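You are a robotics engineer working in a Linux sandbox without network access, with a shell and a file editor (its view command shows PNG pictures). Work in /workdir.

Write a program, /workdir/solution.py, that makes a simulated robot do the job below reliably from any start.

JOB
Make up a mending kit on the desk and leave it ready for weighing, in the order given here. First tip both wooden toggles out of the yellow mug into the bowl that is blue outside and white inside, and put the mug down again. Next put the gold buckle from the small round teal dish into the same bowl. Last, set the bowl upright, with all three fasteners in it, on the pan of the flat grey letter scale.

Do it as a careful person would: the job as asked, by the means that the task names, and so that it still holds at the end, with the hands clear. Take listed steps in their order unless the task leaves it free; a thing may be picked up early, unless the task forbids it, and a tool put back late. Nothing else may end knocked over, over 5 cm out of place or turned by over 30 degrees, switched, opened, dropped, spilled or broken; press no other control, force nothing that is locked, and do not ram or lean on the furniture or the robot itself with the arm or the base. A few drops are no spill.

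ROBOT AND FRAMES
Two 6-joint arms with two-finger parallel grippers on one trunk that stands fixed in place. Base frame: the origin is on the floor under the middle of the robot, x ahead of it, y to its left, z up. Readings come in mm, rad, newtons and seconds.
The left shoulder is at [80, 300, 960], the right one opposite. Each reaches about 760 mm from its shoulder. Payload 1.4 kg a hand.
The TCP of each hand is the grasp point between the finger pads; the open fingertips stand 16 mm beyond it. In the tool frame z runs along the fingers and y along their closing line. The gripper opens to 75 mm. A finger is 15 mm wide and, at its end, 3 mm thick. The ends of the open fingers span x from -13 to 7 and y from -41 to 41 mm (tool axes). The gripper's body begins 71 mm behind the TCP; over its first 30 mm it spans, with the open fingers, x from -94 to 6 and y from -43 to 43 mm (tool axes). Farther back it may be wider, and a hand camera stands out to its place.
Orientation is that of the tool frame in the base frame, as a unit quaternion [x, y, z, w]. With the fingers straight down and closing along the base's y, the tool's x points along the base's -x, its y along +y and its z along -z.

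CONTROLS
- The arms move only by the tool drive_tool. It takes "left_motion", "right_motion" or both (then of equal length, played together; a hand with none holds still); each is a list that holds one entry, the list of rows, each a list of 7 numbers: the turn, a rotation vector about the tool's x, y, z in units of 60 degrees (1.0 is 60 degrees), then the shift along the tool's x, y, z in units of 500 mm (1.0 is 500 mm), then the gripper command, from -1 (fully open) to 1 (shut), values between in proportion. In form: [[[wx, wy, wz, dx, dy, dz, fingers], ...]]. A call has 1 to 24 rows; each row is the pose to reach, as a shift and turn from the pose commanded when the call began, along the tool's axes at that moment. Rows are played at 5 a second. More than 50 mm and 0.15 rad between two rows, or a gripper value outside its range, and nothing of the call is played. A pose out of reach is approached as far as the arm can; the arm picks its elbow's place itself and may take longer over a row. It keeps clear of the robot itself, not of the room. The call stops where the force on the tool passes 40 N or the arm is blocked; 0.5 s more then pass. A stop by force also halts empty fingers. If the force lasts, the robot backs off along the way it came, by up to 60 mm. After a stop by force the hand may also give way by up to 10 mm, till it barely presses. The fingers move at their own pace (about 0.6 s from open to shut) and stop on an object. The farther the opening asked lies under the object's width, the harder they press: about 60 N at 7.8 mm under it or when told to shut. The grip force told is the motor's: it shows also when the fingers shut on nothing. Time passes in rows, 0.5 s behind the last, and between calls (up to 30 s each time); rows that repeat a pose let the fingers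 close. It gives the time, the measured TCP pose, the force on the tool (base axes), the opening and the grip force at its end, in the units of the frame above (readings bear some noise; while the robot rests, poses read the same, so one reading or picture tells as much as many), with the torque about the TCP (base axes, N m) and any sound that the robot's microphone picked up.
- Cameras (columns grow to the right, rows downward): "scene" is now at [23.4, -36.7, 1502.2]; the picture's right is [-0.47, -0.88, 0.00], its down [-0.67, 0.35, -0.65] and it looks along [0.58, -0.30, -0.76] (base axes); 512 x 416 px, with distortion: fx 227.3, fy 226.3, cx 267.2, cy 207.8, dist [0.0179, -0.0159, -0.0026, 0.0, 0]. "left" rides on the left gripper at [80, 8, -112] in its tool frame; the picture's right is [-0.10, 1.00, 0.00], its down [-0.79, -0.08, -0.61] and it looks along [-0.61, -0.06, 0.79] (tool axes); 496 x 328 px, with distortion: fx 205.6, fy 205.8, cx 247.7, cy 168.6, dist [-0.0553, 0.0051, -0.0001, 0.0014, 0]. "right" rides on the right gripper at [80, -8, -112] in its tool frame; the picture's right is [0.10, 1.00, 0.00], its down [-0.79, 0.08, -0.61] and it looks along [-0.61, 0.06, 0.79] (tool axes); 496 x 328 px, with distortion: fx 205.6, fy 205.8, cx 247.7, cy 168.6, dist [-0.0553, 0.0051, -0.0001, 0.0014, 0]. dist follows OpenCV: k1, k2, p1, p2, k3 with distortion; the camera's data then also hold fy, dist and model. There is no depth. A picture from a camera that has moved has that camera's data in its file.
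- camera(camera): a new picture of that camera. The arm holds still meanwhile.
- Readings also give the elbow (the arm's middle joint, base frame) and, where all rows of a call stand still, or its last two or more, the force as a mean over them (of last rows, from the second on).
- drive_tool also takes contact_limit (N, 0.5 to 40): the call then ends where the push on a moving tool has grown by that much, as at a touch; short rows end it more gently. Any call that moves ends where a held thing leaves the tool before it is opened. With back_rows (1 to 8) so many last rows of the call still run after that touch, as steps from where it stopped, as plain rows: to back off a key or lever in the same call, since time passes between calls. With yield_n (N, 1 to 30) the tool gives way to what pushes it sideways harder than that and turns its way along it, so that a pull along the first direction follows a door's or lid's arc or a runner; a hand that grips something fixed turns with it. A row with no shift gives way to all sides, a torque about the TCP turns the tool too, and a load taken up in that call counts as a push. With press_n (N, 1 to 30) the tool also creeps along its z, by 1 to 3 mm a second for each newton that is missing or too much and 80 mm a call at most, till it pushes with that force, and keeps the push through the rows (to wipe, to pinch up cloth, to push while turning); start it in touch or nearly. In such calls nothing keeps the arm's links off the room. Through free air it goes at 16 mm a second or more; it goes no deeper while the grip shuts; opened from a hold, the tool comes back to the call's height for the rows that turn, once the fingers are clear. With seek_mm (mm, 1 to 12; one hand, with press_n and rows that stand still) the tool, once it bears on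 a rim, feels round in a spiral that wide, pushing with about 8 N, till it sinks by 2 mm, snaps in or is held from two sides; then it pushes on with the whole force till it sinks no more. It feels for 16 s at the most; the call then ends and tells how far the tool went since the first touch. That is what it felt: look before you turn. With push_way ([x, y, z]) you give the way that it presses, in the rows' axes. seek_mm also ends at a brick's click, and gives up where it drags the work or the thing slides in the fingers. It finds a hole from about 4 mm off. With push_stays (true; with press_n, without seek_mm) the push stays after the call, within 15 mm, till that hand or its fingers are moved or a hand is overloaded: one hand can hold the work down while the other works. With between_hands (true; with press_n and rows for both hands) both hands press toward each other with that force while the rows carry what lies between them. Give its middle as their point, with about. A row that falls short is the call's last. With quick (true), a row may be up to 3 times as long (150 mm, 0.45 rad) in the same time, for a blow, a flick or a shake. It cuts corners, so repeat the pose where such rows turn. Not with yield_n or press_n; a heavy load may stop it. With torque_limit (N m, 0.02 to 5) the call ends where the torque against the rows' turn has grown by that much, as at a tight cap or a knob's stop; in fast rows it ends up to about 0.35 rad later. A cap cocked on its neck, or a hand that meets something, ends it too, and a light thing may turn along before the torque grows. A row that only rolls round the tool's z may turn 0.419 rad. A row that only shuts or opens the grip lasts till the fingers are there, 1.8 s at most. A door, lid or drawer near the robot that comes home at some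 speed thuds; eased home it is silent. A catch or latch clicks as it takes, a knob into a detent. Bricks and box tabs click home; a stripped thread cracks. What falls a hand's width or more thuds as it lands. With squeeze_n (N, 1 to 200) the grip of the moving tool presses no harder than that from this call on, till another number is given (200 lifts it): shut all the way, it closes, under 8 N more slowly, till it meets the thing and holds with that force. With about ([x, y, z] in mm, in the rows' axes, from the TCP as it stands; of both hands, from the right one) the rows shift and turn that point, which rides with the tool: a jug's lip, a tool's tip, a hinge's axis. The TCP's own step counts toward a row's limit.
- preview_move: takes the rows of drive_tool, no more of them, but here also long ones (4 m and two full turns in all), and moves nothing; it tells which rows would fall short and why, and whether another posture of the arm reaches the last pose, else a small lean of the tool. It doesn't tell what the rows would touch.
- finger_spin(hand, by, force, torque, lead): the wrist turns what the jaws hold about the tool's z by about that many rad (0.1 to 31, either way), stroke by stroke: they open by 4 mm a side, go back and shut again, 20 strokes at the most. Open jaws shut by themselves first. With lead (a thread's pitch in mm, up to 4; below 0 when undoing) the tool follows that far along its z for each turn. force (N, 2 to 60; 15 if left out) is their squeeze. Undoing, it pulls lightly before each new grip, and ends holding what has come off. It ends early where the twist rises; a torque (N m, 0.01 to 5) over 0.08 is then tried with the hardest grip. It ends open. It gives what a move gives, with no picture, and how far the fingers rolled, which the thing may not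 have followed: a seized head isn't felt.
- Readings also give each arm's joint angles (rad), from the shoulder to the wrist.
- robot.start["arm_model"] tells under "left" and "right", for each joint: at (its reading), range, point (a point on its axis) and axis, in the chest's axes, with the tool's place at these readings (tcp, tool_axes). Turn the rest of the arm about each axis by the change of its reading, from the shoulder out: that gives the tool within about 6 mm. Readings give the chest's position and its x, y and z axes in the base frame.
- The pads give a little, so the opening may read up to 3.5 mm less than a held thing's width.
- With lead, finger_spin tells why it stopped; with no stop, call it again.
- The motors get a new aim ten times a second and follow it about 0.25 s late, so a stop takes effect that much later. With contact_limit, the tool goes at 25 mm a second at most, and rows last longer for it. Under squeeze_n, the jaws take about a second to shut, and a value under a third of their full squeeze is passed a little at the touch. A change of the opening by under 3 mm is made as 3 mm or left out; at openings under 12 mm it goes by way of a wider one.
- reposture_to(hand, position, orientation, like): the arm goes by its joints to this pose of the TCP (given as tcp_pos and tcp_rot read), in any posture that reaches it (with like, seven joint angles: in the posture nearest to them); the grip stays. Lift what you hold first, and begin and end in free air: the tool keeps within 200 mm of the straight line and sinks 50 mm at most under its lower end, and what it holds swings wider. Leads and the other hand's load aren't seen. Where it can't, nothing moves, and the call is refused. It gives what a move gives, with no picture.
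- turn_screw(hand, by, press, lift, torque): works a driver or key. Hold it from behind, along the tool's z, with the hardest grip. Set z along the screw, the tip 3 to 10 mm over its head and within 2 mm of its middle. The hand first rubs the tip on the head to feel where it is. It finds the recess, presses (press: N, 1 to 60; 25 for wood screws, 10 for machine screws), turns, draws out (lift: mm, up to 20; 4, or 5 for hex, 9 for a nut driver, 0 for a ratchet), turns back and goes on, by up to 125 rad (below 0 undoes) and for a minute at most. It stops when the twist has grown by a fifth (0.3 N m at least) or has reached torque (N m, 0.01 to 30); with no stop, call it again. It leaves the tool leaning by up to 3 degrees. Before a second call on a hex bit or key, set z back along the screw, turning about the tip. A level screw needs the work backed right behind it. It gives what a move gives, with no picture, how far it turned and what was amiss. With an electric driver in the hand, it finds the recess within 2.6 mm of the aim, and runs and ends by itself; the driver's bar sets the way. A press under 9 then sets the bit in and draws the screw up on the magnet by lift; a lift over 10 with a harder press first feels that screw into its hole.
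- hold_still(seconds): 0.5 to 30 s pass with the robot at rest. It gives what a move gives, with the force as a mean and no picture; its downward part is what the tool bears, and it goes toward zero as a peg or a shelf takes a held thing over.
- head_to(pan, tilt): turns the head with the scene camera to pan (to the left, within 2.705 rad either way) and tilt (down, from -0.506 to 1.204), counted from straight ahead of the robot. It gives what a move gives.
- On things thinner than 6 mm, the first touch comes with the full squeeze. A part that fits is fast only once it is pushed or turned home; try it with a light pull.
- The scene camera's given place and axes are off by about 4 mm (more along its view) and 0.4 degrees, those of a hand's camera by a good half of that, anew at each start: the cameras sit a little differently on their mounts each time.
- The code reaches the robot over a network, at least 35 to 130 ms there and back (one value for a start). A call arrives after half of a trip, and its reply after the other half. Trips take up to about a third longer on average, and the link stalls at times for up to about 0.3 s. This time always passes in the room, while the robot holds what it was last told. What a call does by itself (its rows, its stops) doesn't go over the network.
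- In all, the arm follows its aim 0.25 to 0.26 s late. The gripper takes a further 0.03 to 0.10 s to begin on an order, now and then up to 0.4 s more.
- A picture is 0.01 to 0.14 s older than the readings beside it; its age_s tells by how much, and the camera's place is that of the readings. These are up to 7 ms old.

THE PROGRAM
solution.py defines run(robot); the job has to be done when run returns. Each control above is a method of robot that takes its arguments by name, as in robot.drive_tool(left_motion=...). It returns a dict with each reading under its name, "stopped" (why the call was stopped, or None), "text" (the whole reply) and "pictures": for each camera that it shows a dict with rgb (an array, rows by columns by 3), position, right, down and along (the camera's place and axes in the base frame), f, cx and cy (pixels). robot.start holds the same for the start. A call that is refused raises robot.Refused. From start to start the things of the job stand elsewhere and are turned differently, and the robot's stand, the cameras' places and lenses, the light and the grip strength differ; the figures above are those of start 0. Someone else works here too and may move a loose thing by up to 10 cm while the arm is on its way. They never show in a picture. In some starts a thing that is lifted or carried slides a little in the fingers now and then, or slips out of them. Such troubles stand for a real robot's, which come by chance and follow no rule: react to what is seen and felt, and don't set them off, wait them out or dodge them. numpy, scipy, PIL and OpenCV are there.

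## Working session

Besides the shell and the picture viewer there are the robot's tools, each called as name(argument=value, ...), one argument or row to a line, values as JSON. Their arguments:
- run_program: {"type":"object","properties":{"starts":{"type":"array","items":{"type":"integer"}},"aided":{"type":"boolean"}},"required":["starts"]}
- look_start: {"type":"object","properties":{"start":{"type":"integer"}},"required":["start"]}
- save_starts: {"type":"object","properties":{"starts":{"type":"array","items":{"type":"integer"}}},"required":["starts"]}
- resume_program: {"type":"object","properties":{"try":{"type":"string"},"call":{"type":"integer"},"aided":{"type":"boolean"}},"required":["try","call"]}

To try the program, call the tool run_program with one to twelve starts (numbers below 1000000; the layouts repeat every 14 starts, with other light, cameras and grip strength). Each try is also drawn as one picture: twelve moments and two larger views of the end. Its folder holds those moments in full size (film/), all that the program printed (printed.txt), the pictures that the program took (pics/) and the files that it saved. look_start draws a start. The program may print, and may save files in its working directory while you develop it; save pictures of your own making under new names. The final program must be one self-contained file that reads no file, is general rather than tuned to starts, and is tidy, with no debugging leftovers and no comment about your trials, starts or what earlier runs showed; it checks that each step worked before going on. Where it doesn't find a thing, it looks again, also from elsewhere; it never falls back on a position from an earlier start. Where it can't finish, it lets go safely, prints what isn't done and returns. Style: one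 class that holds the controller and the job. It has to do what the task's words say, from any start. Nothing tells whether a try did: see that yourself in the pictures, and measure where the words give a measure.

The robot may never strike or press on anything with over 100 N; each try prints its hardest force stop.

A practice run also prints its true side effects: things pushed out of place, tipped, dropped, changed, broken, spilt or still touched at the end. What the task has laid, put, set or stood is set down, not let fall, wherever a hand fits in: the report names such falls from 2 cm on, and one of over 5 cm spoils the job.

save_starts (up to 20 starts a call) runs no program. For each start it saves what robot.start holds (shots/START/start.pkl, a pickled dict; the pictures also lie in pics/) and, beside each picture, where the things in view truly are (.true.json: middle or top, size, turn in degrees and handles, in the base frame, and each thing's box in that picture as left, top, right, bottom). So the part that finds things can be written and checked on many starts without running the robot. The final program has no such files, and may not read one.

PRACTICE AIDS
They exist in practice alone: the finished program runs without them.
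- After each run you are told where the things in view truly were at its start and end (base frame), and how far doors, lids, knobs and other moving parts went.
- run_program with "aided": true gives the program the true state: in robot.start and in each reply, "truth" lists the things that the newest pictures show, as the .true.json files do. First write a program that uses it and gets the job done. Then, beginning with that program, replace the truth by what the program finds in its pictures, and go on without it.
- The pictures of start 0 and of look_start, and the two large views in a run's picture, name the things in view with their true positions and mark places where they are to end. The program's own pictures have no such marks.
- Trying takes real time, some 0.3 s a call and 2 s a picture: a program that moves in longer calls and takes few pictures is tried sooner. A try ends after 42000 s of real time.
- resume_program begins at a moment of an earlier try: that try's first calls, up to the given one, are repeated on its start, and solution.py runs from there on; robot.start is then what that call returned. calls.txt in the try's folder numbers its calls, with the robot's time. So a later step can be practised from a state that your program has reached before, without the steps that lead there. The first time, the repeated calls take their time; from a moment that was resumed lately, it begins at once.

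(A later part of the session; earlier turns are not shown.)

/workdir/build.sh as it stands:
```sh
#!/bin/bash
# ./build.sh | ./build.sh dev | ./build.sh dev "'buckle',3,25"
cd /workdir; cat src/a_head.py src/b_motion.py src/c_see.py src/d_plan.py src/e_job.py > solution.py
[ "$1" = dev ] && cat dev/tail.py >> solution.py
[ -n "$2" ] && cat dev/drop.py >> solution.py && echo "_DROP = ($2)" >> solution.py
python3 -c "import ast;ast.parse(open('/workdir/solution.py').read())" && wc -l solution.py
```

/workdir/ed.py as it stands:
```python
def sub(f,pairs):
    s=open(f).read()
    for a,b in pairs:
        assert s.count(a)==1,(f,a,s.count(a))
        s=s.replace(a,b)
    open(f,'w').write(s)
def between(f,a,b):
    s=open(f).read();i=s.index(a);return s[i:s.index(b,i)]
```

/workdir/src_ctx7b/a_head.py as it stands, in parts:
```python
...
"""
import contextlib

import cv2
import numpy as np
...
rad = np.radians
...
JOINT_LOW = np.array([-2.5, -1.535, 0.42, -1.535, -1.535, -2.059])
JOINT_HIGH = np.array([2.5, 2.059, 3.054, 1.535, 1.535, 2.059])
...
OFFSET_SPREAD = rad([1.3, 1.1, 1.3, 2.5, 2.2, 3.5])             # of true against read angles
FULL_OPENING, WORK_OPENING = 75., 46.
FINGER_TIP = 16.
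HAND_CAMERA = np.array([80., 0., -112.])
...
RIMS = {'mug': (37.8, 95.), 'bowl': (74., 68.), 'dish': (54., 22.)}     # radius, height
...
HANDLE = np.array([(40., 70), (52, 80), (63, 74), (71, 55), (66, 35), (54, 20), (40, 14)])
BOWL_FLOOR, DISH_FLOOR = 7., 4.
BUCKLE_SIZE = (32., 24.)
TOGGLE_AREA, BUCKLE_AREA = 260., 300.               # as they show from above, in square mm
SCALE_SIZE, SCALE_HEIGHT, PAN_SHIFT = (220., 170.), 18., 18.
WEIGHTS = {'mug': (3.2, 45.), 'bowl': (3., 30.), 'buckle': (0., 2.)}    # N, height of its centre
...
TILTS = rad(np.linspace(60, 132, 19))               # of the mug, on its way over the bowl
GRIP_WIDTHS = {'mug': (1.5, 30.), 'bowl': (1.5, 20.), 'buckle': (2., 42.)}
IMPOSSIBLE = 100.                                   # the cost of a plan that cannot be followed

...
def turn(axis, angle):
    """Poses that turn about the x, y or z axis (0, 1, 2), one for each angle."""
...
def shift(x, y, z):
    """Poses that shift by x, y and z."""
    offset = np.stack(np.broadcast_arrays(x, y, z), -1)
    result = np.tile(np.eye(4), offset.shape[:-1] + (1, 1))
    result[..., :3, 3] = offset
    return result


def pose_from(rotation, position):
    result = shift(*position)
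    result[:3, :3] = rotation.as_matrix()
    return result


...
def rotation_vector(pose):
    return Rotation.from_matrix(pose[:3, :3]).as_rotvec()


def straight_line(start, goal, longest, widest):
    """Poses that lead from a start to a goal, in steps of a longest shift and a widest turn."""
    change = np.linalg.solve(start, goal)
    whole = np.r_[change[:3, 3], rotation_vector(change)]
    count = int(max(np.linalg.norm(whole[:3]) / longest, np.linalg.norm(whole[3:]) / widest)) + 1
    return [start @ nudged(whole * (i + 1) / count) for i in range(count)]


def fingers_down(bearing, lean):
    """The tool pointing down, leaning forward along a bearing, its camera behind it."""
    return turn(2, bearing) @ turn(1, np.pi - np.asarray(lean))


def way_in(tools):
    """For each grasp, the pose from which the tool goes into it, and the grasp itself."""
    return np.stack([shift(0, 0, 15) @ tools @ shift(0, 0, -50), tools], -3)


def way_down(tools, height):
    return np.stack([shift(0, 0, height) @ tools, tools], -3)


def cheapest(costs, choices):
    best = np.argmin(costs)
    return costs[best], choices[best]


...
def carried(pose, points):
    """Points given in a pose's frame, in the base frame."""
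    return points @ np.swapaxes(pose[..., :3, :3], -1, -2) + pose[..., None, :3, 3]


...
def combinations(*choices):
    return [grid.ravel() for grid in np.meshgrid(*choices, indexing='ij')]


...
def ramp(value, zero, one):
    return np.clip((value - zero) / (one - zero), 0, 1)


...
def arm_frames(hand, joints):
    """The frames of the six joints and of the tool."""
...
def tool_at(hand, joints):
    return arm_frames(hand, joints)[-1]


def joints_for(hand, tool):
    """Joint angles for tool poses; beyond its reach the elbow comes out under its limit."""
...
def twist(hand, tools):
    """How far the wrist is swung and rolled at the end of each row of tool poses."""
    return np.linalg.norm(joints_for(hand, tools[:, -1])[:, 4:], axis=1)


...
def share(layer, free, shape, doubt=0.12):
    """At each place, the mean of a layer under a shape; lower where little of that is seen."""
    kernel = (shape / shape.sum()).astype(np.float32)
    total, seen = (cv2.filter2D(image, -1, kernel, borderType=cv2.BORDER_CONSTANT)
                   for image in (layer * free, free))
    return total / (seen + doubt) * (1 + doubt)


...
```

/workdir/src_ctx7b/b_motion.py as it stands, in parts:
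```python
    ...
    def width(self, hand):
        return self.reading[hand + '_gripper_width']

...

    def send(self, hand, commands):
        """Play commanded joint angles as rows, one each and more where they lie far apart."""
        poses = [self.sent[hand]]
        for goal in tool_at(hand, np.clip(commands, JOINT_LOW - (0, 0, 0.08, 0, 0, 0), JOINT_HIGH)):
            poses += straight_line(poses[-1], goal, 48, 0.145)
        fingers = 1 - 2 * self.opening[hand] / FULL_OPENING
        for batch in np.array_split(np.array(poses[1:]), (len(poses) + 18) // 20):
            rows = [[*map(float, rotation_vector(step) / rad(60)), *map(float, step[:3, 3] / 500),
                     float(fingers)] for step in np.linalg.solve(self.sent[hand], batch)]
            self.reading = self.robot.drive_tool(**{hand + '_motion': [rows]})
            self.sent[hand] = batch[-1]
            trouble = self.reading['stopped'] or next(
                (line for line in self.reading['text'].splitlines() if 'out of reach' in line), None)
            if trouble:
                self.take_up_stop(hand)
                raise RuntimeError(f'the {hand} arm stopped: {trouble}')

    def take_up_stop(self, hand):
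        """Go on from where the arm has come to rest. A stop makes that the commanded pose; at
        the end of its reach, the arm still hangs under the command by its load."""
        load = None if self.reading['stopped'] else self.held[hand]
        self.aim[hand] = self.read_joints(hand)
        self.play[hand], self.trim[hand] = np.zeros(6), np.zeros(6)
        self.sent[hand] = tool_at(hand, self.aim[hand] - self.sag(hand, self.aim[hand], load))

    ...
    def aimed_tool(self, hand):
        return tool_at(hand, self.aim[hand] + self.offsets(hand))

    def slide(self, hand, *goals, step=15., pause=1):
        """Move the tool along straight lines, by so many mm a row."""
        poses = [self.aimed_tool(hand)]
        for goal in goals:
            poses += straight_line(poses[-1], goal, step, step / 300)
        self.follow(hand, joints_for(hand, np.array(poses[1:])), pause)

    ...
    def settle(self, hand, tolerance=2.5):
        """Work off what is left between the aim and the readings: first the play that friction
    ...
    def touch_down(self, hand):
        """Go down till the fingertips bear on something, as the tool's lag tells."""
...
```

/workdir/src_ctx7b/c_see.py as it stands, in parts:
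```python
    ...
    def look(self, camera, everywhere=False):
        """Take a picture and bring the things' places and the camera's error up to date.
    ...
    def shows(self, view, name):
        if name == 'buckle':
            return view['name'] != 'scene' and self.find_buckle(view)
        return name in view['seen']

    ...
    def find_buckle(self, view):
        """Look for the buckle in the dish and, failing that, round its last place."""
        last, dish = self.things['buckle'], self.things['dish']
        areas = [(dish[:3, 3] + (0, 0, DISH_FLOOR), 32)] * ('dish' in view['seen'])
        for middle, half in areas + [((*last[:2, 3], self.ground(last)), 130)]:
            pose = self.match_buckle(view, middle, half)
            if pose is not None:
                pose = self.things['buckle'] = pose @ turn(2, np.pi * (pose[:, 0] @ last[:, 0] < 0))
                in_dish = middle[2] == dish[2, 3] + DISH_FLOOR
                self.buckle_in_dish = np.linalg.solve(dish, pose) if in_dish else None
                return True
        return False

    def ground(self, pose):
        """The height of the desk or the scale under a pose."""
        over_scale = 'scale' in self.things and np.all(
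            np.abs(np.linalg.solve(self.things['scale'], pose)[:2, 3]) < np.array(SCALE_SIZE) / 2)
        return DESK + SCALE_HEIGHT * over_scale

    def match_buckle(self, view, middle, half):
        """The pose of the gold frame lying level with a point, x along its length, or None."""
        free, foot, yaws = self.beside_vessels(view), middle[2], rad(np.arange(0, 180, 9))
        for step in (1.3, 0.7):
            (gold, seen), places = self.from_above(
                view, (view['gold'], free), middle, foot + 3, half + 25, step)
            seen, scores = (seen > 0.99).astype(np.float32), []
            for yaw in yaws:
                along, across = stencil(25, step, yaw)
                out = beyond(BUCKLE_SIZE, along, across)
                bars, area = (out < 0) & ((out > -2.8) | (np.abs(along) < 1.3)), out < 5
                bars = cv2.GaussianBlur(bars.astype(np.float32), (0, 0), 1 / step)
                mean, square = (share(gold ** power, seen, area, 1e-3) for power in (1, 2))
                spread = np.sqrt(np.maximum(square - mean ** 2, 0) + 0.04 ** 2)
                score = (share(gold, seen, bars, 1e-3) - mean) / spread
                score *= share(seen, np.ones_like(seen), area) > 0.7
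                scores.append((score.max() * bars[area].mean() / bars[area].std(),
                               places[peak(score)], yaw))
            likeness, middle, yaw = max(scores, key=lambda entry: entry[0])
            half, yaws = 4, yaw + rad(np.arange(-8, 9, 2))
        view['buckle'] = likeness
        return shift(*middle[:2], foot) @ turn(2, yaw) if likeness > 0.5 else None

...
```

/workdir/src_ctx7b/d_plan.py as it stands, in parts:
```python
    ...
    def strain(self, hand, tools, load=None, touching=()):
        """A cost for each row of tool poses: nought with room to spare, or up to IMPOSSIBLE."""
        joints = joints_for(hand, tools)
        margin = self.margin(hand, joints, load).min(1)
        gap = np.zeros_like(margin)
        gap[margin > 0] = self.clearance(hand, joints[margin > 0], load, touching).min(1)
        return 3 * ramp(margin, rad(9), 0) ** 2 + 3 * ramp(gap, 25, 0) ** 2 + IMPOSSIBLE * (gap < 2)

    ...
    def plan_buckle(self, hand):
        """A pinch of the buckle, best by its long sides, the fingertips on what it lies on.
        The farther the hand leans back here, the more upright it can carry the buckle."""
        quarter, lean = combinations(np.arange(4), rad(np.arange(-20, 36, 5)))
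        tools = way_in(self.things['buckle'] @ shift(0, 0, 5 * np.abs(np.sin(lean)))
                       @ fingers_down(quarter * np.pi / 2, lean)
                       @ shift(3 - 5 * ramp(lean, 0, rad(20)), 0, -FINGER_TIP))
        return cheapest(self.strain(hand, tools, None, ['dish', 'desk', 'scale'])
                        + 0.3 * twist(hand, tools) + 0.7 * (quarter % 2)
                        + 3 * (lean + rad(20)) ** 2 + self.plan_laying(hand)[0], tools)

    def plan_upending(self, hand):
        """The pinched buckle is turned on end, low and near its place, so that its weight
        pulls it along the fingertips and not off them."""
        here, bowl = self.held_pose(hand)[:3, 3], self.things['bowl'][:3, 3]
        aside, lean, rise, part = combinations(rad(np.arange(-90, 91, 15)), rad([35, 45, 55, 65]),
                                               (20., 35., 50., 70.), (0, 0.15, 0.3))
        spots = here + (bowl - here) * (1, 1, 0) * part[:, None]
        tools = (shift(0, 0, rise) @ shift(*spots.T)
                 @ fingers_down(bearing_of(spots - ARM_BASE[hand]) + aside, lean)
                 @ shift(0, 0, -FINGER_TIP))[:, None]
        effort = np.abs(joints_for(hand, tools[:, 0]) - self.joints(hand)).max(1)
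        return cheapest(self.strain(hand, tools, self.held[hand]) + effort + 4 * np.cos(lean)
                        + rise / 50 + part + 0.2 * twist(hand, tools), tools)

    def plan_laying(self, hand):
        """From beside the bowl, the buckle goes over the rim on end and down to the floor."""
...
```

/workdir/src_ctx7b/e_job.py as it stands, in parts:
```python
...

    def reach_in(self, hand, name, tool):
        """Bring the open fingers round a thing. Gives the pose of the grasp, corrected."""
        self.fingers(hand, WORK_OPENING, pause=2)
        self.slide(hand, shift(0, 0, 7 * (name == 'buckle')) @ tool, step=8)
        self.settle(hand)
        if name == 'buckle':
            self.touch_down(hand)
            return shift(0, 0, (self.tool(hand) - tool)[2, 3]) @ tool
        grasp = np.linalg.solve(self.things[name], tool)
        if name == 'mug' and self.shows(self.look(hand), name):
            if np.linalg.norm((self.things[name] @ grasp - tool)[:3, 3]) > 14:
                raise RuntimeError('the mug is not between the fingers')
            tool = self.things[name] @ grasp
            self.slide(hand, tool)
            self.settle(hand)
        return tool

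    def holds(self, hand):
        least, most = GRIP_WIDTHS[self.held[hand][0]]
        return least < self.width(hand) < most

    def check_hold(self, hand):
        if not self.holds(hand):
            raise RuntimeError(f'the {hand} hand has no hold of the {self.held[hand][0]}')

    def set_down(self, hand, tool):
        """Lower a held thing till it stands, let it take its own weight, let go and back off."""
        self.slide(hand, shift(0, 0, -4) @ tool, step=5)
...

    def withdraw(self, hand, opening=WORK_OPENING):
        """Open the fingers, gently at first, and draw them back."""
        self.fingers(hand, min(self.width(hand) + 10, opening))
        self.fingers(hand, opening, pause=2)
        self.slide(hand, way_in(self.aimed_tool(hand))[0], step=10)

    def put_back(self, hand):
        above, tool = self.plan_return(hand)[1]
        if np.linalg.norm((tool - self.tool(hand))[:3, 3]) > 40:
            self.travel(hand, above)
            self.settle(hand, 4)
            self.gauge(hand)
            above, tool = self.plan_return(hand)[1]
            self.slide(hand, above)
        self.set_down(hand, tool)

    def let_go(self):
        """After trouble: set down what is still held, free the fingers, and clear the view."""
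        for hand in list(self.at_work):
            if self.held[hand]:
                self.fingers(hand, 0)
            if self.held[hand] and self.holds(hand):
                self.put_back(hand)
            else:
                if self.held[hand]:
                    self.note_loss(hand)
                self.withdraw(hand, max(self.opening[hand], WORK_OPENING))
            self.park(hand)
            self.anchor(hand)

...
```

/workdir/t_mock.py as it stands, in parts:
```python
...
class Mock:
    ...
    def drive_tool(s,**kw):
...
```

run_program(
  starts=[151,152,153,154],
  aided=true,
)

```text
start 151: the program ran to its end; ended at 100 s after 71 calls; force stops 0; side effects: buckle was dropped, not set down; belt buckle was let fall 6 cm into its place; picture: runs/027_start151/film.png
truly, at the start (base frame, mm): mug middle [599.0, -284.0, 807.0], turned -139.0 degrees; cereal bowl middle [457.0, -132.0, 794.0], turned 114.0 degrees; belt buckle middle [351.0, 30.0, 766.0], turned -139.0 degrees; letter scale pan top [718.0, -74.0, 778.0], turned -139.0 degrees; sewing speed dial middle [405.0, 297.0, 875.0], turned to 0.0 degrees (shut 0.0, open 70.0); sewing machine switch middle [416.0, 264.0, 795.0], turned to -0.0 degrees (shut 0.0, open 20.0); handwheel middle [507.0, 294.0, 975.0], turned to -0.0 degrees (shut 0.0, open 360.0); stitch selector middle [405.0, 297.0, 965.0], turned to 0.0 degrees (shut 0.0, open 70.0); thread spool middle [382.0, 255.0, 787.0], turned -97.0 degrees; empty bobbin middle [326.0, 312.0, 766.0], turned -139.0 degrees; trinket dish middle [351.0, 30.0, 771.0], turned -139.0 degrees; sewing machine middle [372.0, 451.0, 926.0], turned -49.0 degrees; letter scale tare button middle [608.0, -31.0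, 779.0], slid to -0.0 (shut 0.0, open 2.0); stapler arm middle [752.0, 191.0, 801.0], turned to -0.0 degrees (shut 0.0, open 9.0); stapler middle [753.0, 192.0, 776.0], turned -129.0 degrees; sewing machine cord middle [661.0, 414.0, 775.0]
truly, at the end (base frame, mm): mug middle [600.0, -287.0, 807.0], turned -134.0 degrees; cereal bowl middle [457.0, -132.0, 794.0], turned 114.0 degrees; belt buckle middle [357.0, 12.0, 766.0], turned 171.0 degrees; letter scale pan top [718.0, -74.0, 778.0], turned -139.0 degrees; trinket dish middle [353.0, 27.0, 771.0], turned -139.0 degrees; sewing speed dial middle [405.0, 297.0, 875.0], turned to 0.0 degrees (shut 0.0, open 70.0); sewing machine switch middle [416.0, 264.0, 795.0], turned to -0.0 degrees (shut 0.0, open 20.0); handwheel middle [507.0, 294.0, 975.0], turned to -0.0 degrees (shut 0.0, open 360.0); stitch selector middle [405.0, 297.0, 965.0], turned to 0.0 degrees (shut 0.0, open 70.0); thread spool middle [382.0, 255.0, 787.0], turned -97.0 degrees; empty bobbin middle [326.0, 312.0, 766.0], turned -139.0 degrees; sewing machine middle [372.0, 451.0, 926.0], turned -49.0 degrees; letter scale tare button middle [608.0, -31.0, 779.0], slid to -0.0 (shut 0.0, open 2.0); stapler arm middle [752.0, 191.0, 801.0], turned to -0.0 degrees (shut 0.0, open 9.0); stapler middle [753.0, 192.0, 776.0], turned -129.0 degrees; sewing machine cord middle [661.0, 414.0, 775.0]
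truly, parts that move: sewing speed dial turns from 0 (shut) to 70 (open) degrees: 0 at the start, 0 to 0 on the way, 0 at the end; sewing machine switch turns from 0 (shut) to 20 (open) degrees: -0 at the start, -0 to -0 on the way, -0 at the end; handwheel turns from 0 (shut) to 360 (open) degrees: -0 at the start, -0 to -0 on the way, -0 at the end; stitch selector turns from 0 (shut) to 70 (open) degrees: 0 at the start, 0 to 0 on the way, 0 at the end; letter scale tare button slides from 0 (shut) to 2 (open) mm: -0 at the start, -0 to -0 on the way, -0 at the end; stapler arm turns from 0 (shut) to 9 (open) degrees: -0 at the start, -0 to -0 on the way, -0 at the end
DROP buckle row 23 [365.  -2. 821.] tilt 60
Trouble: test drop
Trouble: the right arm stopped: right hand out of reach, approached as far as the arm can: row 5 (row 5: the arm would meet the robot's body; short by 12.0 mm and 0.0 rad)
Trouble: the right arm stopped: right hand out of reach, approached as far as the arm can: row 1 (row 1: the arm would meet the robot's body; short by 14.0 mm and 0.017 rad)
Trouble: the right arm stopped: right hand out of reach, approached as far as the arm can: row 1 (row 1: the arm would meet the robot's body; short by 14.0 mm and 0.017 rad)
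Trouble: the right arm stopped: right hand out of reach, approached as far as the arm can: row 1 (row 1: the arm would meet the robot's body; short by 14.0 mm and 0.017 rad)
Trouble: the right arm stopped: right hand out of reach, approached as far as the arm can: row 1 (row 1: the arm would meet the robot's body; short by 14.0 mm and 0.017 rad)
Trouble: the right arm stopped: right hand out of reach, approached as far as the arm can: row 1 (row 1: the arm would meet the robot's body; short by 14.0 mm and 0.017 rad)
Not done: put the buckle into the bowl; set the bowl on the scale

start 152: the program ran to its end; ended at 326 s after 207 calls; force stops 0; side effects: buckle on the floor; picture: runs/027_start152/film.png
truly, at the start (base frame, mm): mug middle [663.0, -158.0, 807.0], turned -130.0 degrees; cereal bowl middle [561.0, -23.0, 794.0], turned -119.0 degrees; belt buckle middle [367.0, 112.0, 766.0], turned -130.0 degrees; letter scale pan top [746.0, 70.0, 778.0], turned -130.0 degrees; thread spool middle [361.0, 339.0, 787.0], turned -87.0 degrees; stitch selector middle [377.0, 384.0, 965.0], turned to 0.0 degrees (shut 0.0, open 70.0); sewing machine switch middle [393.0, 353.0, 795.0], turned to -0.0 degrees (shut 0.0, open 20.0); empty bobbin middle [296.0, 386.0, 766.0], turned -130.0 degrees; handwheel middle [478.0, 398.0, 975.0], turned to -0.0 degrees (shut 0.0, open 360.0); sewing machine middle [319.0, 530.0, 926.0], turned -40.0 degrees; trinket dish middle [367.0, 112.0, 771.0], turned -130.0 degrees; stapler middle [737.0, 337.0, 776.0], turned -120.0 degrees; stapler arm middle [737.0, 336.0, 801.0], turned to -0.0 degrees (shut 0.0, open 9.0)
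truly, at the end (base frame, mm): mug middle [662.0, -160.0, 807.0], turned -133.0 degrees; cereal bowl middle [561.0, -23.0, 794.0], turned -119.0 degrees; wooden toggle middle [548.0, -31.0, 773.0], turned -150.0 degrees; wooden toggle middle [546.0, -12.0, 773.0], turned 28.0 degrees; letter scale pan top [746.0, 70.0, 778.0], turned -130.0 degrees; thread spool middle [361.0, 339.0, 787.0], turned -87.0 degrees; sewing speed dial middle [377.0, 384.0, 875.0], turned to 0.0 degrees (shut 0.0, open 70.0); stitch selector middle [377.0, 384.0, 965.0], turned to 0.0 degrees (shut 0.0, open 70.0); empty bobbin middle [296.0, 386.0, 766.0], turned -130.0 degrees; trinket dish middle [370.0, 116.0, 771.0], turned -117.0 degrees; sewing machine middle [319.0, 530.0, 926.0], turned -40.0 degrees; winder spindle middle [422.0, 444.0, 1033.0], turned to 0.0 degrees (shut 0.0, open 360.0); letter scale tare button middle [631.0, 94.0, 779.0], slid to -0.0 (shut 0.0, open 2.0); stapler middle [737.0, 337.0, 776.0], turned -120.0 degrees
truly, parts that move: stitch selector turns from 0 (shut) to 70 (open) degrees: 0 at the start, 0 to 0 on the way, 0 at the end; sewing machine switch turns from 0 (shut) to 20 (open) degrees: -0 at the start, -0 to -0 on the way, -0 at the end; handwheel turns from 0 (shut) to 360 (open) degrees: -0 at the start, -0 to -0 on the way, -0 at the end; stapler arm turns from 0 (shut) to 9 (open) degrees: -0 at the start, -0 to -0 on the way, -0 at the end; sewing speed dial turns from 0 (shut) to 70 (open) degrees: 0 at the start, 0 to 0 on the way, 0 at the end; presser bar slides from 0 (shut) to 16 (open) mm: 0 at the start, 0 to 0 on the way, 0 at the end; charger contact 1 slides from 0 (shut) to 4 (open) mm: -0 at the start, -0 to -0 on the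 way, -0 at the end; charger contact 3 slides from 0 (shut) to 4 (open) mm: -0 at the start, -0 to -0 on the way, -0 at the end
DROP buckle row 15 [376. 131. 808.] tilt 26
Trouble: test drop
Trouble: the left hand has no hold of the buckle
Trouble: the left hand has no hold of the buckle
Trouble: the right hand has no hold of the buckle
Trouble: the buckle does not show from close by
Trouble: the buckle does not show from close by
Not done: put the buckle into the bowl; set the bowl on the scale

start 153: the program ran to its end; ended at 201 s after 131 calls; force stops 0; side effects: none; picture: runs/027_start153/film.png
truly, at the start (base frame, mm): mug middle [461.0, -151.0, 807.0], turned 177.0 degrees; cereal bowl middle [494.0, 90.0, 794.0], turned -84.0 degrees; belt buckle middle [502.0, 247.0, 766.0], turned 177.0 degrees; letter scale pan top [693.0, -82.0, 778.0], turned 177.0 degrees; trinket dish middle [502.0, 247.0, 771.0], turned 177.0 degrees; ink pad middle [457.0, -531.0, 766.0], turned -93.0 degrees; rubber stamp middle [537.0, -536.0, 794.0], turned -93.0 degrees; thread spool middle [680.0, 387.0, 787.0], turned -141.0 degrees; battery charger middle [684.0, -324.0, 776.0], turned -93.0 degrees; charger contact 2 middle [714.0, -315.0, 790.0], slid to -0.0 (shut 0.0, open 4.0); charger contact 1 middle [715.0, -293.0, 790.0], slid to -0.0 (shut 0.0, open 4.0); sewing machine switch middle [711.0, 371.0, 795.0], turned to -0.0 degrees (shut 0.0, open 20.0); stitch selector middle [727.0, 402.0, 965.0], turned to 0.0 degrees (shut 0.0, open 70.0); payment slip middle [645.0, -562.0, 760.0], turned -93.0 degrees; letter scale tare button middle [644.0, 25.0, 779.0], slid to -0.0 (shut 0.0, open 2.0); letter scale middle [694.0, -64.0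, 769.0], turned 177.0 degrees
truly, at the end (base frame, mm): mug middle [465.0, -152.0, 807.0], turned 178.0 degrees; cereal bowl middle [691.0, -82.0, 812.0], turned -147.0 degrees; wooden toggle middle [702.0, -63.0, 791.0], turned 151.0 degrees; wooden toggle middle [687.0, -91.0, 791.0], turned 176.0 degrees; belt buckle middle [692.0, -101.0, 797.0], turned 93.0 degrees; letter scale pan top [693.0, -82.0, 778.0], turned 177.0 degrees; trinket dish middle [502.0, 251.0, 771.0], turned 178.0 degrees; letter scale middle [694.0, -64.0, 769.0], turned 177.0 degrees; letter scale tare button middle [644.0, 25.0, 779.0], slid to -0.0 (shut 0.0, open 2.0); charger contact 1 middle [715.0, -293.0, 790.0], slid to -0.0 (shut 0.0, open 4.0); battery charger middle [684.0, -324.0, 776.0], turned -93.0 degrees; thread spool middle [680.0, 387.0, 787.0], turned -141.0 degrees; sewing machine switch middle [711.0, 371.0, 795.0], turned to -0.0 degrees (shut 0.0, open 20.0); stapler arm middle [902.0, 84.0, 801.0], turned to -0.0 degrees (shut 0.0, open 9.0); sewing speed dial middle [726.0, 402.0, 875.0], turned to 0.0 degrees (shut 0.0, open 70.0); stapler middle [903.0, 84.0, 776.0], turned -173.0 degrees
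truly, parts that move: charger contact 2 slides from 0 (shut) to 4 (open) mm: -0 at the start, -0 to -0 on the way, -0 at the end; charger contact 1 slides from 0 (shut) to 4 (open) mm: -0 at the start, -0 to -0 on the way, -0 at the end; sewing machine switch turns from 0 (shut) to 20 (open) degrees: -0 at the start, -0 to -0 on the way, -0 at the end; stitch selector turns from 0 (shut) to 70 (open) degrees: 0 at the start, 0 to 0 on the way, 0 at the end; letter scale tare button slides from 0 (shut) to 2 (open) mm: -0 at the start, -0 to -0 on the way, -0 at the end; charger contact 3 slides from 0 (shut) to 4 (open) mm: -0 at the start, -0 to -0 on the way, -0 at the end; charger contact 4 slides from 0 (shut) to 4 (open) mm: -0 at the start, -0 to -0 on the way, -0 at the end; handwheel turns from 0 (shut) to 360 (open) degrees: -0 at the start, -0 to -0 on the way, -0 at the end
DROP buckle row 14 [518. 242. 807.] tilt 24
Trouble: test drop
The mending kit stands on the scale.

start 154: the program ran to its end; ended at 251 s after 154 calls; force stops 0; side effects: none; picture: runs/027_start154/film.png
truly, at the start (base frame, mm): mug middle [564.0, -308.0, 807.0], turned -142.0 degrees; cereal bowl middle [438.0, -146.0, 794.0], turned -140.0 degrees; belt buckle middle [329.0, 16.0, 766.0], turned -142.0 degrees; letter scale pan top [691.0, -102.0, 778.0], turned -142.0 degrees; stitch selector middle [394.0, 281.0, 965.0], turned to 0.0 degrees (shut 0.0, open 70.0); winder spindle middle [450.0, 330.0, 1033.0], turned to 0.0 degrees (shut 0.0, open 360.0); sewing speed dial middle [394.0, 281.0, 875.0], turned to 0.0 degrees (shut 0.0, open 70.0); handwheel middle [495.0, 273.0, 975.0], turned to -0.0 degrees (shut 0.0, open 360.0); sewing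 machine middle [366.0, 436.0, 926.0], turned -52.0 degrees; sewing start key middle [235.0, 504.0, 950.0], slid to -0.0 (shut 0.0, open 3.0); thread spool middle [369.0, 240.0, 787.0], turned -99.0 degrees; sewing machine switch middle [403.0, 248.0, 795.0], turned to -0.0 degrees (shut 0.0, open 20.0); empty bobbin middle [315.0, 299.0, 766.0], turned -142.0 degrees; bobbin cover middle [226.0, 497.0, 830.0], slid to 0.0 (shut 0.0, open 28.0); wound bobbin middle [235.0, 503.0, 822.0], turned -142.0 degrees; trinket dish middle [329.0, 16.0, 771.0], turned -142.0 degrees
truly, at the end (base frame, mm): mug middle [562.0, -312.0, 807.0], turned -139.0 degrees; cereal bowl middle [699.0, -107.0, 812.0], turned -161.0 degrees; wooden toggle middle [709.0, -113.0, 791.0], turned 81.0 degrees; wooden toggle middle [689.0, -95.0, 791.0], turned -104.0 degrees; belt buckle middle [719.0, -116.0, 796.0], turned -110.0 degrees; letter scale pan top [691.0, -102.0, 778.0], turned -142.0 degrees; stitch selector middle [394.0, 281.0, 965.0], turned to 0.0 degrees (shut 0.0, open 70.0); winder spindle middle [450.0, 330.0, 1033.0], turned to 0.0 degrees (shut 0.0, open 360.0); letter scale middle [680.0, -88.0, 769.0], turned -142.0 degrees; letter scale tare button middle [583.0, -55.0, 779.0], slid to -0.0 (shut 0.0, open 2.0); sewing speed dial middle [394.0, 281.0, 875.0], turned to 0.0 degrees (shut 0.0, open 70.0); handwheel middle [495.0, 273.0, 975.0], turned to -0.0 degrees (shut 0.0, open 360.0); sewing machine middle [366.0, 436.0, 926.0], turned -52.0 degrees; sewing start key middle [235.0, 504.0, 950.0], slid to -0.0 (shut 0.0, open 3.0); thread spool middle [369.0, 240.0, 787.0], turned -99.0 degrees; sewing machine switch middle [403.0, 248.0, 795.0], turned to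 -0.0 degrees (shut 0.0, open 20.0)
truly, parts that move: stitch selector turns from 0 (shut) to 70 (open) degrees: 0 at the start, 0 to 0 on the way, 0 at the end; winder spindle turns from 0 (shut) to 360 (open) degrees: 0 at the start, 0 to 0 on the way, 0 at the end; sewing speed dial turns from 0 (shut) to 70 (open) degrees: 0 at the start, 0 to 0 on the way, 0 at the end; handwheel turns from 0 (shut) to 360 (open) degrees: -0 at the start, -0 to -0 on the way, -0 at the end; sewing start key slides from 0 (shut) to 3 (open) mm: -0 at the start, -0 to -0 on the way, -0 at the end; sewing machine switch turns from 0 (shut) to 20 (open) degrees: -0 at the start, -0 to -0 on the way, -0 at the end; bobbin cover slides from 0 (shut) to 28 (open) mm: 0 at the start, 0 to 0 on the way, 0 at the end; letter scale tare button slides from 0 (shut) to 2 (open) mm: -0 at the start, -0 to -0 on the way, -0 at the end
DROP buckle row 22 [374. -32. 819.] tilt 60
Trouble: test drop
Trouble: the right hand has no hold of the buckle
The mending kit stands on the scale.
```

```bash
cd /workdir
python3 - <<'E'
from replay import *
for run,a,b in(('027_start151',55,66),('027_start152',58,150),('027_start154',52,100)):
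    L=pickle.load(open(f'runs/{run}/log.pkl','rb'));last=None;print(run)
    for i,(n,kw,r) in enumerate(L,1):
        if not(a<=i<=b and n=='drive_tool'):continue
        h='left' if 'left_motion' in kw else 'right';T={x['name']:x for x in r.get('truth') or []};t=T.get('belt buckle');d=T.get('trinket dish')
        P=pose_from(Rotation.from_quat(r[h+'_tcp_rot']),r[h+'_tcp_pos'])
        s=(t and (t['centre'],t['yaw'],t['tilt']),d and (d['centre'],d['tilt']),round(r[h+'_gripper_width']/5))
        if s!=last or 'reach' in r['text']:
            print(i,h[0],P[:3,3].round(),'w',r[h+'_gripper_width'],s[:2], np.degrees(joints_for(h,P)).round() if 'reach' in r['text'] else '', [f[:3,3].round().tolist() for f in arm_frames(h,joints_for(h,P))[3:5]]+[carried(P,HAND_CAMERA[None]).round().tolist()] if 'reach' in r['text'] and i<62 else '')
        last=s
E
grep -E "buckle (True|False)|look (left|right)" runs/027_start152/log.txt | sed -n 5,30p | cut -c1-70 | paste - - ;  grep -E "buckle (True|False)|look (left|right)" runs/027_start154/log.txt | sed -n 5,18p | cut -c1-70 | paste - -
```

```text
027_start151
55 r [349.  10. 833.] w 46.1 (([357.0, 12.0, 766.0], 171.0, 0), ([353.0, 27.0, 771.0], 0))  
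56 r [322.  16. 860.] w 46.1 (([357.0, 12.0, 766.0], 171.0, 0), ([353.0, 27.0, 771.0], 0)) [ 66.  26. 111.  25.  54.  68.] [[201.0, 17.0, 1060.0], [211.0, 38.0, 989.0], [[186.0, 42.0, 856.0]]]
59 r [322.  16. 860.] w 46.1 (([357.0, 12.0, 766.0], 171.0, 0), ([353.0, 27.0, 771.0], 0)) [ 66.  26. 111.  25.  54.  68.] [[201.0, 17.0, 1060.0], [211.0, 38.0, 989.0], [[186.0, 42.0, 856.0]]]
62 r [322.  16. 860.] w 46.1 (([357.0, 12.0, 766.0], 171.0, 0), ([353.0, 27.0, 771.0], 0)) [ 66.  26. 111.  25.  54.  68.] 
65 r [322.  16. 860.] w 46.1 (([357.0, 12.0, 766.0], 171.0, 0), ([353.0, 27.0, 771.0], 0)) [ 66.  26. 111.  25.  54.  68.] 
027_start152
58 r [ 371. -175.  884.] w 75.0 (([378.0, 127.0, 766.0], -147.0, 0), ([367.0, 112.0, 771.0], 0))  
76 l [394. 141. 845.] w 46.1 (([378.0, 127.0, 766.0], -147.0, 0), ([367.0, 112.0, 771.0], 0))  
83 l [376. 131. 787.] w 0.0 (([378.0, 123.0, 766.0], -148.0, 0), ([367.0, 112.0, 771.0], 0))  
85 l [377. 130. 787.] w 10.0 (([378.0, 124.0, 766.0], -148.0, 0), ([367.0, 112.0, 771.0], 0))  
86 l [380. 124. 787.] w 45.7 (([379.0, 122.0, 767.0], -148.0, 1), ([366.0, 115.0, 772.0], 1))  
87 l [389. 138. 834.] w 46.1 (([379.0, 123.0, 766.0], -147.0, 0), ([366.0, 117.0, 771.0], 0))  
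88 l [297. 239. 890.] w 75.0 (([379.0, 123.0, 766.0], -147.0, 0), ([366.0, 117.0, 771.0], 0))  
108 l [394. 136. 848.] w 46.1 (([379.0, 123.0, 766.0], -147.0, 0), ([366.0, 117.0, 771.0], 0))  
112 l [379. 128. 788.] w 0.0 (([379.0, 119.0, 766.0], -148.0, 0), ([366.0, 117.0, 771.0], 0))  
114 l [380. 127. 787.] w 10.0 (([379.0, 119.0, 766.0], -148.0, 0), ([366.0, 117.0, 771.0], 0))  
115 l [381. 125. 788.] w 45.7 (([381.0, 116.0, 766.0], -150.0, 0), ([366.0, 117.0, 771.0], 0))  
117 l [296. 240. 889.] w 75.0 (([381.0, 116.0, 766.0], -150.0, 0), ([366.0, 117.0, 771.0], 0))  
135 r [389. 103. 844.] w 46.1 (([381.0, 116.0, 766.0], -150.0, 0), ([366.0, 117.0, 771.0], 0))  
137 r [382. 119. 795.] w 45.9 (([382.0, 116.0, 766.0], -149.0, 0), ([366.0, 117.0, 771.0], 0))  
138 r [383. 120. 795.] w 45.9 (([382.0, 116.0, 766.0], -148.0, 0), ([367.0, 117.0, 771.0], 0))  
139 r [384. 122. 794.] w 45.7 (([384.0, 116.0, 767.0], -142.0, 2), ([369.0, 114.0, 773.0], 2))  
140 r [381. 122. 792.] w 45.9 (([384.0, 116.0, 766.0], -142.0, 1), ([369.0, 114.0, 771.0], 1))  
141 r [382. 123. 788.] w 45.7 (([385.0, 116.0, 769.0], -142.0, 7), ([370.0, 115.0, 776.0], 7))  
143 r [378. 124. 782.] w 0.0 (([389.0, 123.0, 766.0], -143.0, 0), ([369.0, 115.0, 771.0], 0))  
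145 r [379. 125. 783.] w 4.1 (([390.0, 122.0, 766.0], -152.0, 0), ([369.0, 115.0, 771.0], 0))  
146 r [379. 125. 783.] w 4.2 (([390.0, 123.0, 766.0], -152.0, 0), ([370.0, 116.0, 771.0], 0))  
147 r [387. 101. 821.] w 4.2 (([395.0, 99.0, 802.0], -152.0, 5), ([370.0, 116.0, 771.0], 0))  
148 r [386. -30. 854.] w 4.4 (([394.0, -27.0, 837.0], -114.0, 16), ([370.0, 116.0, 771.0], 0))  
149 r [ 372. -173.  882.] w 4.4 (([374.0, -166.0, 866.0], -74.0, 22), ([370.0, 116.0, 771.0], 0))  
150 r [ 392. -260.  880.] w 74.6 (([556.0, -46.0, 24.0], 23.0, 89), ([370.0, 116.0, 771.0], 0))  
027_start154
52 r [352. -30. 824.] w 0.0 (([370.0, -61.0, 762.0], 52.0, 180), ([330.0, 16.0, 771.0], 0))  
53 r [352. -30. 824.] w 9.9 (([370.0, -61.0, 762.0], 52.0, 180), ([330.0, 16.0, 771.0], 0))  
54 r [352. -30. 824.] w 46.0 (([370.0, -61.0, 762.0], 52.0, 180), ([330.0, 16.0, 771.0], 0))  
56 r [ 400. -259.  878.] w 75.0 (([370.0, -61.0, 762.0], 52.0, 180), None)  
62 r [ 442. -143.  889.] w 75.0 (([370.0, -61.0, 762.0], 52.0, 180), ([330.0, 16.0, 771.0], 0))  
81 r [357. -48. 838.] w 46.0 (([370.0, -61.0, 762.0], 52.0, 180), ([330.0, 16.0, 771.0], 0))  
86 r [372. -57. 784.] w 46.0 (([370.0, -61.0, 762.0], 52.0, 180), ([330.0, 15.0, 772.0], 1))  
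87 r [375. -60. 782.] w 46.0 (([370.0, -61.0, 762.0], 52.0, 180), ([333.0, 12.0, 783.0], 17))  
89 r [383. -49. 782.] w 0.0 (([370.0, -61.0, 762.0], 52.0, 180), ([337.0, 15.0, 780.0], 12))  
90 r [383. -49. 782.] w 0.0 (([370.0, -61.0, 762.0], 52.0, 180), ([337.0, 15.0, 779.0], 11))  
91 r [382. -51. 782.] w 9.9 (([370.0, -61.0, 762.0], 52.0, 180), ([338.0, 17.0, 779.0], 11))  
92 r [380. -54. 782.] w 46.0 (([364.0, -70.0, 762.0], 50.0, 180), ([343.0, 25.0, 776.0], 7))  
93 r [355. -51. 826.] w 46.0 (([364.0, -70.0, 762.0], 50.0, 180), ([339.0, 25.0, 771.0], 0))  
94 r [ 350. -499.  884.] w 75.0 (([364.0, -70.0, 762.0], 50.0, 180), None)  
98 l [ 287.  208. 1034.] w 75.0 (([364.0, -70.0, 762.0], 50.0, 180), ([339.0, 25.0, 771.0], 0))  
#41 look right: bowl[-0.  3.] dish[-1.  4.]	  buckle True 0.73 [367. 116. 764.]
#44 look right: bowl[-0.  1.] dish[-3.  2.]	  buckle True 0.84 [365. 115. 764.]
#64 look left: bowl[ 3. -5.] mug[ 3. -4.]+5deg (mugness 0.68)	#66 look left: bowl[ 3. -4.] mug[ 3. -5.]+5deg (mugness 0.73)
#68 look left: bowl[ 3. -4.] mug[ 4. -6.]+5deg (mugness 0.69)	#71 look left: bowl[ 4. -5.] dish[ 3. -1.]
  buckle True 0.73 [382. 125. 764.]	#74 look left: bowl[ 4. -6.] dish[ 5. -1.]
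  buckle True 0.83 [383. 126. 764.]	#94 look right: bowl[ 4. -3.] dish[ 5. -3.] mug[ 2. -5.]+5deg (mugness
#96 look right: bowl[ 4. -3.] dish[ 6. -4.] mug[ 2. -5.]+5deg (mugness	#98 look right: bowl[ 4. -3.] mug[ 3. -5.]+5deg (mugness 0.86)
#103 look left: bowl[ 4. -4.] dish[ 6. -2.]	  buckle True 0.73 [386. 121. 764.]
#106 look left: bowl[ 4. -6.] dish[ 6. -2.]	  buckle True 0.82 [385. 122. 764.]
#123 look right: bowl[ 5. -4.] dish[ 6. -3.] mug[ 3. -6.]+3deg (mugnes	#125 look right: bowl[ 5. -3.] dish[ 7. -4.] mug[ 3. -6.]+3deg (mugnes
#127 look right: bowl[ 4. -3.] mug[ 4. -6.]+3deg (mugness 0.85)	#129 look right: bowl[ 6. -4.] dish[ 5. -4.]
  buckle True 0.76 [387. 114. 764.]	#133 look right: dish[ 6. -2.]
  buckle True 0.82 [387. 113. 764.]	#155 look right: bowl[ 5. -4.] dish[ 6. -4.] mug[ 3. -6.]+3deg (mugnes
#38 look right: bowl[9. 3.] dish[6. 2.]	  buckle True 0.72 [337.  20. 764.]
#41 look right: bowl[9. 2.] dish[5. 3.]	  buckle True 0.87 [335.  20. 764.]
#63 look right: bowl[8. 3.] dish[6. 0.] mug[9. 2.]+5deg (mugness 0.91)	#65 look right: bowl[8. 4.] dish[ 6. -0.]
#67 look right: bowl[8. 2.] mug[8. 3.]+7deg (mugness 0.88)	#69 look right: bowl[7. 2.] dish[ 6. -0.]
  buckle True 0.69 [376. -59. 760.]	#72 look right: bowl[8. 1.] dish[6. 2.]
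  buckle True 0.50 [367. -69. 764.]	#75 look right: bowl[8. 1.] dish[6. 2.]
  buckle True 0.79 [378. -59. 760.]	#79 look right: bowl[7. 1.] dish[6. 3.]
```

```bash
cd /workdir && python3 - <<'E'
from ed import *
sub('src/a_head.py',[("import contextlib\n","import contextlib\nimport re\n"),
("BOWL_FLOOR, DISH_FLOOR = 7., 4.\n","BOWL_FLOOR, DISH_FLOOR, DISH_FLOOR_RADIUS = 7., 4., 39.\n"),
("BUCKLE_SIZE = (32., 24.)\n","BUCKLE_SIZE = (32., 24.)\nPINCH_ROOM = 8.                                     # between the buckle and each open finger\n")])
sub('src/b_motion.py',[(between('src/b_motion.py','    def send(','    def take_up_stop'),
'''    def drive(self, hand, poses):
        fingers = 1 - 2 * self.opening[hand] / FULL_OPENING
        rows = [[*map(float, rotation_vector(step) / rad(60)), *map(float, step[:3, 3] / 500),
                 float(fingers)] for step in np.linalg.solve(self.sent[hand], poses)]
        self.reading = self.robot.drive_tool(**{hand + '_motion': [rows]})
        self.sent[hand] = poses[-1]

    def send(self, hand, commands):
        """Play commanded joint angles as rows, one each and more where they lie far apart.
        From a row that falls short, the arm goes back to the row before."""
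        poses, low = [self.sent[hand]], JOINT_LOW - (0, 0, 0.08, 0, 0, 0)
        for goal in tool_at(hand, np.clip(commands, low, JOINT_HIGH)):
            poses += straight_line(poses[-1], goal, *ROW_LIMITS)
        for batch in np.array_split(np.array(poses[1:]), (len(poses) + 18) // 20):
            way = [self.sent[hand], *batch]
            self.drive(hand, batch)
            short = re.search(r'out of reach.*?row (\\d+).*', self.reading['text'])
            trouble = self.reading['stopped'] or short and short[0]
            if trouble:
                self.take_up_stop(hand)
                if not self.reading['stopped']:
                    back = straight_line(self.sent[hand], way[int(short[1]) - 1], *ROW_LIMITS)
                    self.drive(hand, np.array(back[:3]))
                    self.take_up_stop(hand)
                raise RuntimeError(f'the {hand} arm stopped: {trouble}')

''')])
sub('src/a_head.py',[("FULL_OPENING, WORK_OPENING = 75., 46.\n","ROW_LIMITS = (48., 0.145)                                       # shift and turn of one row\nFULL_OPENING, WORK_OPENING = 75., 46.\n")])
sub('src/c_see.py',[("""                score *= share(seen, np.ones_like(seen), area) > 0.7
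""","""                score *= share(seen, np.ones_like(seen), area) > 0.7
                score *= np.linalg.norm(places[..., :2] - middle[:2], axis=-1) < half
"""),("(0, 0, DISH_FLOOR), 32)]","(0, 0, DISH_FLOOR), 42)]"),("self.ground(last)), 130)]","self.ground(last)), 150)]")])
sub('src/d_plan.py',[(between('src/d_plan.py','        quarter, lean = combinations(np.arange(4)','    def plan_upending'),
'''        quarter, lean, x, y = combinations(np.arange(4), rad(np.arange(-20, 36, 5)), (0, -4, 4),
                                           (0, -3, 3))
        tips = self.things['buckle'] @ turn(2, quarter * np.pi / 2) @ shift(x, y, 0)
        tools = way_in(tips @ shift(0, 0, 5 * np.abs(np.sin(lean))) @ fingers_down(0, lean)
                       @ shift(3 - 5 * ramp(lean, 0, rad(20)), 0, -FINGER_TIP))
        cost = (0.3 * twist(hand, tools) + 0.7 * (quarter % 2) + 3 * (lean + rad(20)) ** 2
                + np.hypot(x, y) / 10 + self.plan_laying(hand)[0])
        under = ['desk', 'scale']
        if self.buckle_in_dish is not None:
            under.append('dish')
            along, across = np.abs(np.linalg.solve(tips, self.things['dish'][None])[:, :2, 3]).T
            half = np.where(quarter % 2, *BUCKLE_SIZE) / 2 + PINCH_ROOM + 3
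            cost += np.maximum(np.hypot(along + 10, across + half) + 4 - DISH_FLOOR_RADIUS, 0) / 2
        return cheapest(cost + self.strain(hand, tools, None, under), tools)

''')])
sub('src/e_job.py',[(between('src/e_job.py','    def reach_in','    def holds'),
'''    def reach_in(self, hand, name, tool):
        """Bring the open fingers round a thing. Gives the pose of the grasp, corrected."""
        grasp = np.linalg.solve(self.things[name], tool)
        if name == 'buckle':
            return self.straddle(hand, tool, np.abs(grasp[:2, 1]) @ BUCKLE_SIZE)
        self.fingers(hand, WORK_OPENING, pause=2)
        self.slide(hand, tool, step=8)
        self.settle(hand)
        if name == 'mug' and self.shows(self.look(hand), name):
            if np.linalg.norm((self.things[name] @ grasp - tool)[:3, 3]) > 14:
                raise RuntimeError('the mug is not between the fingers')
            tool = self.things[name] @ grasp
            self.slide(hand, tool)
            self.settle(hand)
        return tool

    def straddle(self, hand, tool, width):
        """Stand the fingertips close beside a flat thing of some width, on what it lies on."""
        self.fingers(hand, width + 2 * PINCH_ROOM, pause=2)
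        self.slide(hand, shift(0, 0, 7) @ tool, step=8)
        self.settle(hand)
        self.touch_down(hand)
        self.fingers(hand, width + PINCH_ROOM, pause=2)
        self.touch_down(hand)
        return shift(0, 0, (self.tool(hand) - tool)[2, 3]) @ tool

'''),
(between('src/e_job.py','    def withdraw','    def put_back'),
'''    def withdraw(self, hand, opening=WORK_OPENING):
        """Open the fingers, gently at first, unless they are shut on nothing. Draw them back
        or, where that lacks room, upward."""
        if self.width(hand) > SHUT:
            self.fingers(hand, min(self.width(hand) + 10, opening))
            self.fingers(hand, opening, pause=2)
        ways = np.array([way_in(self.aimed_tool(hand))[:1], way_down(self.aimed_tool(hand), 45)[:1]])
        cost = self.strain(hand, ways, None, ['desk', 'scale', *RIMS]) + (0, 4)
        self.slide(hand, *cheapest(np.minimum(cost, IMPOSSIBLE), ways)[1], step=10)

'''),
("self.withdraw(hand, max(self.opening[hand], WORK_OPENING))","self.withdraw(hand, self.opening[hand] or WORK_OPENING)")])
sub('src/a_head.py',[("FULL_OPENING, WORK_OPENING = 75., 46.\n","FULL_OPENING, WORK_OPENING, SHUT = 75., 46., 1.5\n"),
("GRIP_WIDTHS = {'mug': (1.5, 30.), 'bowl': (1.5, 20.), 'buckle': (2., 42.)}\n","WIDEST_GRIPS = {'mug': 30., 'bowl': 20., 'buckle': 42.}\n")])
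sub('src/e_job.py',[("""        least, most = GRIP_WIDTHS[self.held[hand][0]]
        return least < self.width(hand) < most
""","""        return SHUT < self.width(hand) < WIDEST_GRIPS[self.held[hand][0]]
""")])
E
python3 t_mock.py | grep -v mending | sed -E 's/\[[^]]*\]//g; s/\{[^}]*\}//; s/ +/ /g' | cut -c1-110
./build.sh dev "'buckle',6,36"
```

```text
0 mug:right buckle:right (grasp -5 up 5 z64 lay ) bowl:right 88 463 1.6s
1 mug:right buckle:right (grasp -20 up 4 z78 lay ) bowl:right 96 496 1.5s
2 mug:right buckle:right (grasp 10 up 4 z64 lay ) bowl:right 97 478 1.8s
3 mug:right buckle:left (grasp 5 up 4 z76 lay ) bowl:right 93 514 1.5s
4 mug:left buckle:left (grasp -20 up 5 z76 lay ) bowl:left 93 519 2.3s
5 mug:right buckle:right (grasp 0 up 4 z89 lay ) bowl:right 89 471 1.4s
6 mug:left buckle:left (grasp 5 up 4 z77 lay ) bowl:right 97 500 1.8s
7 mug:right buckle:right (grasp 15 up 4 z64 lay ) bowl:left 103 503 1.5s
8 mug:right buckle:right (grasp 5 up 4 z76 lay ) bowl:right 93 481 1.5s
9 mug:right buckle:right (grasp 5 up 4 z77 lay ) bowl:left 99 501 1.5s
10 mug:right buckle:left (grasp -15 up 4 z77 lay ) bowl:right 94 545 1.9s
11 mug:right buckle:right (grasp 0 up 4 z90 lay ) bowl:right 89 456 1.4s
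12 mug:right buckle:right (grasp 10 up 4 z76 lay ) bowl:left 99 496 1.9s
13 mug:left buckle:left (grasp 0 up 4 z77 lay ) bowl:right 95 505 1.8s
1563 solution.py
```

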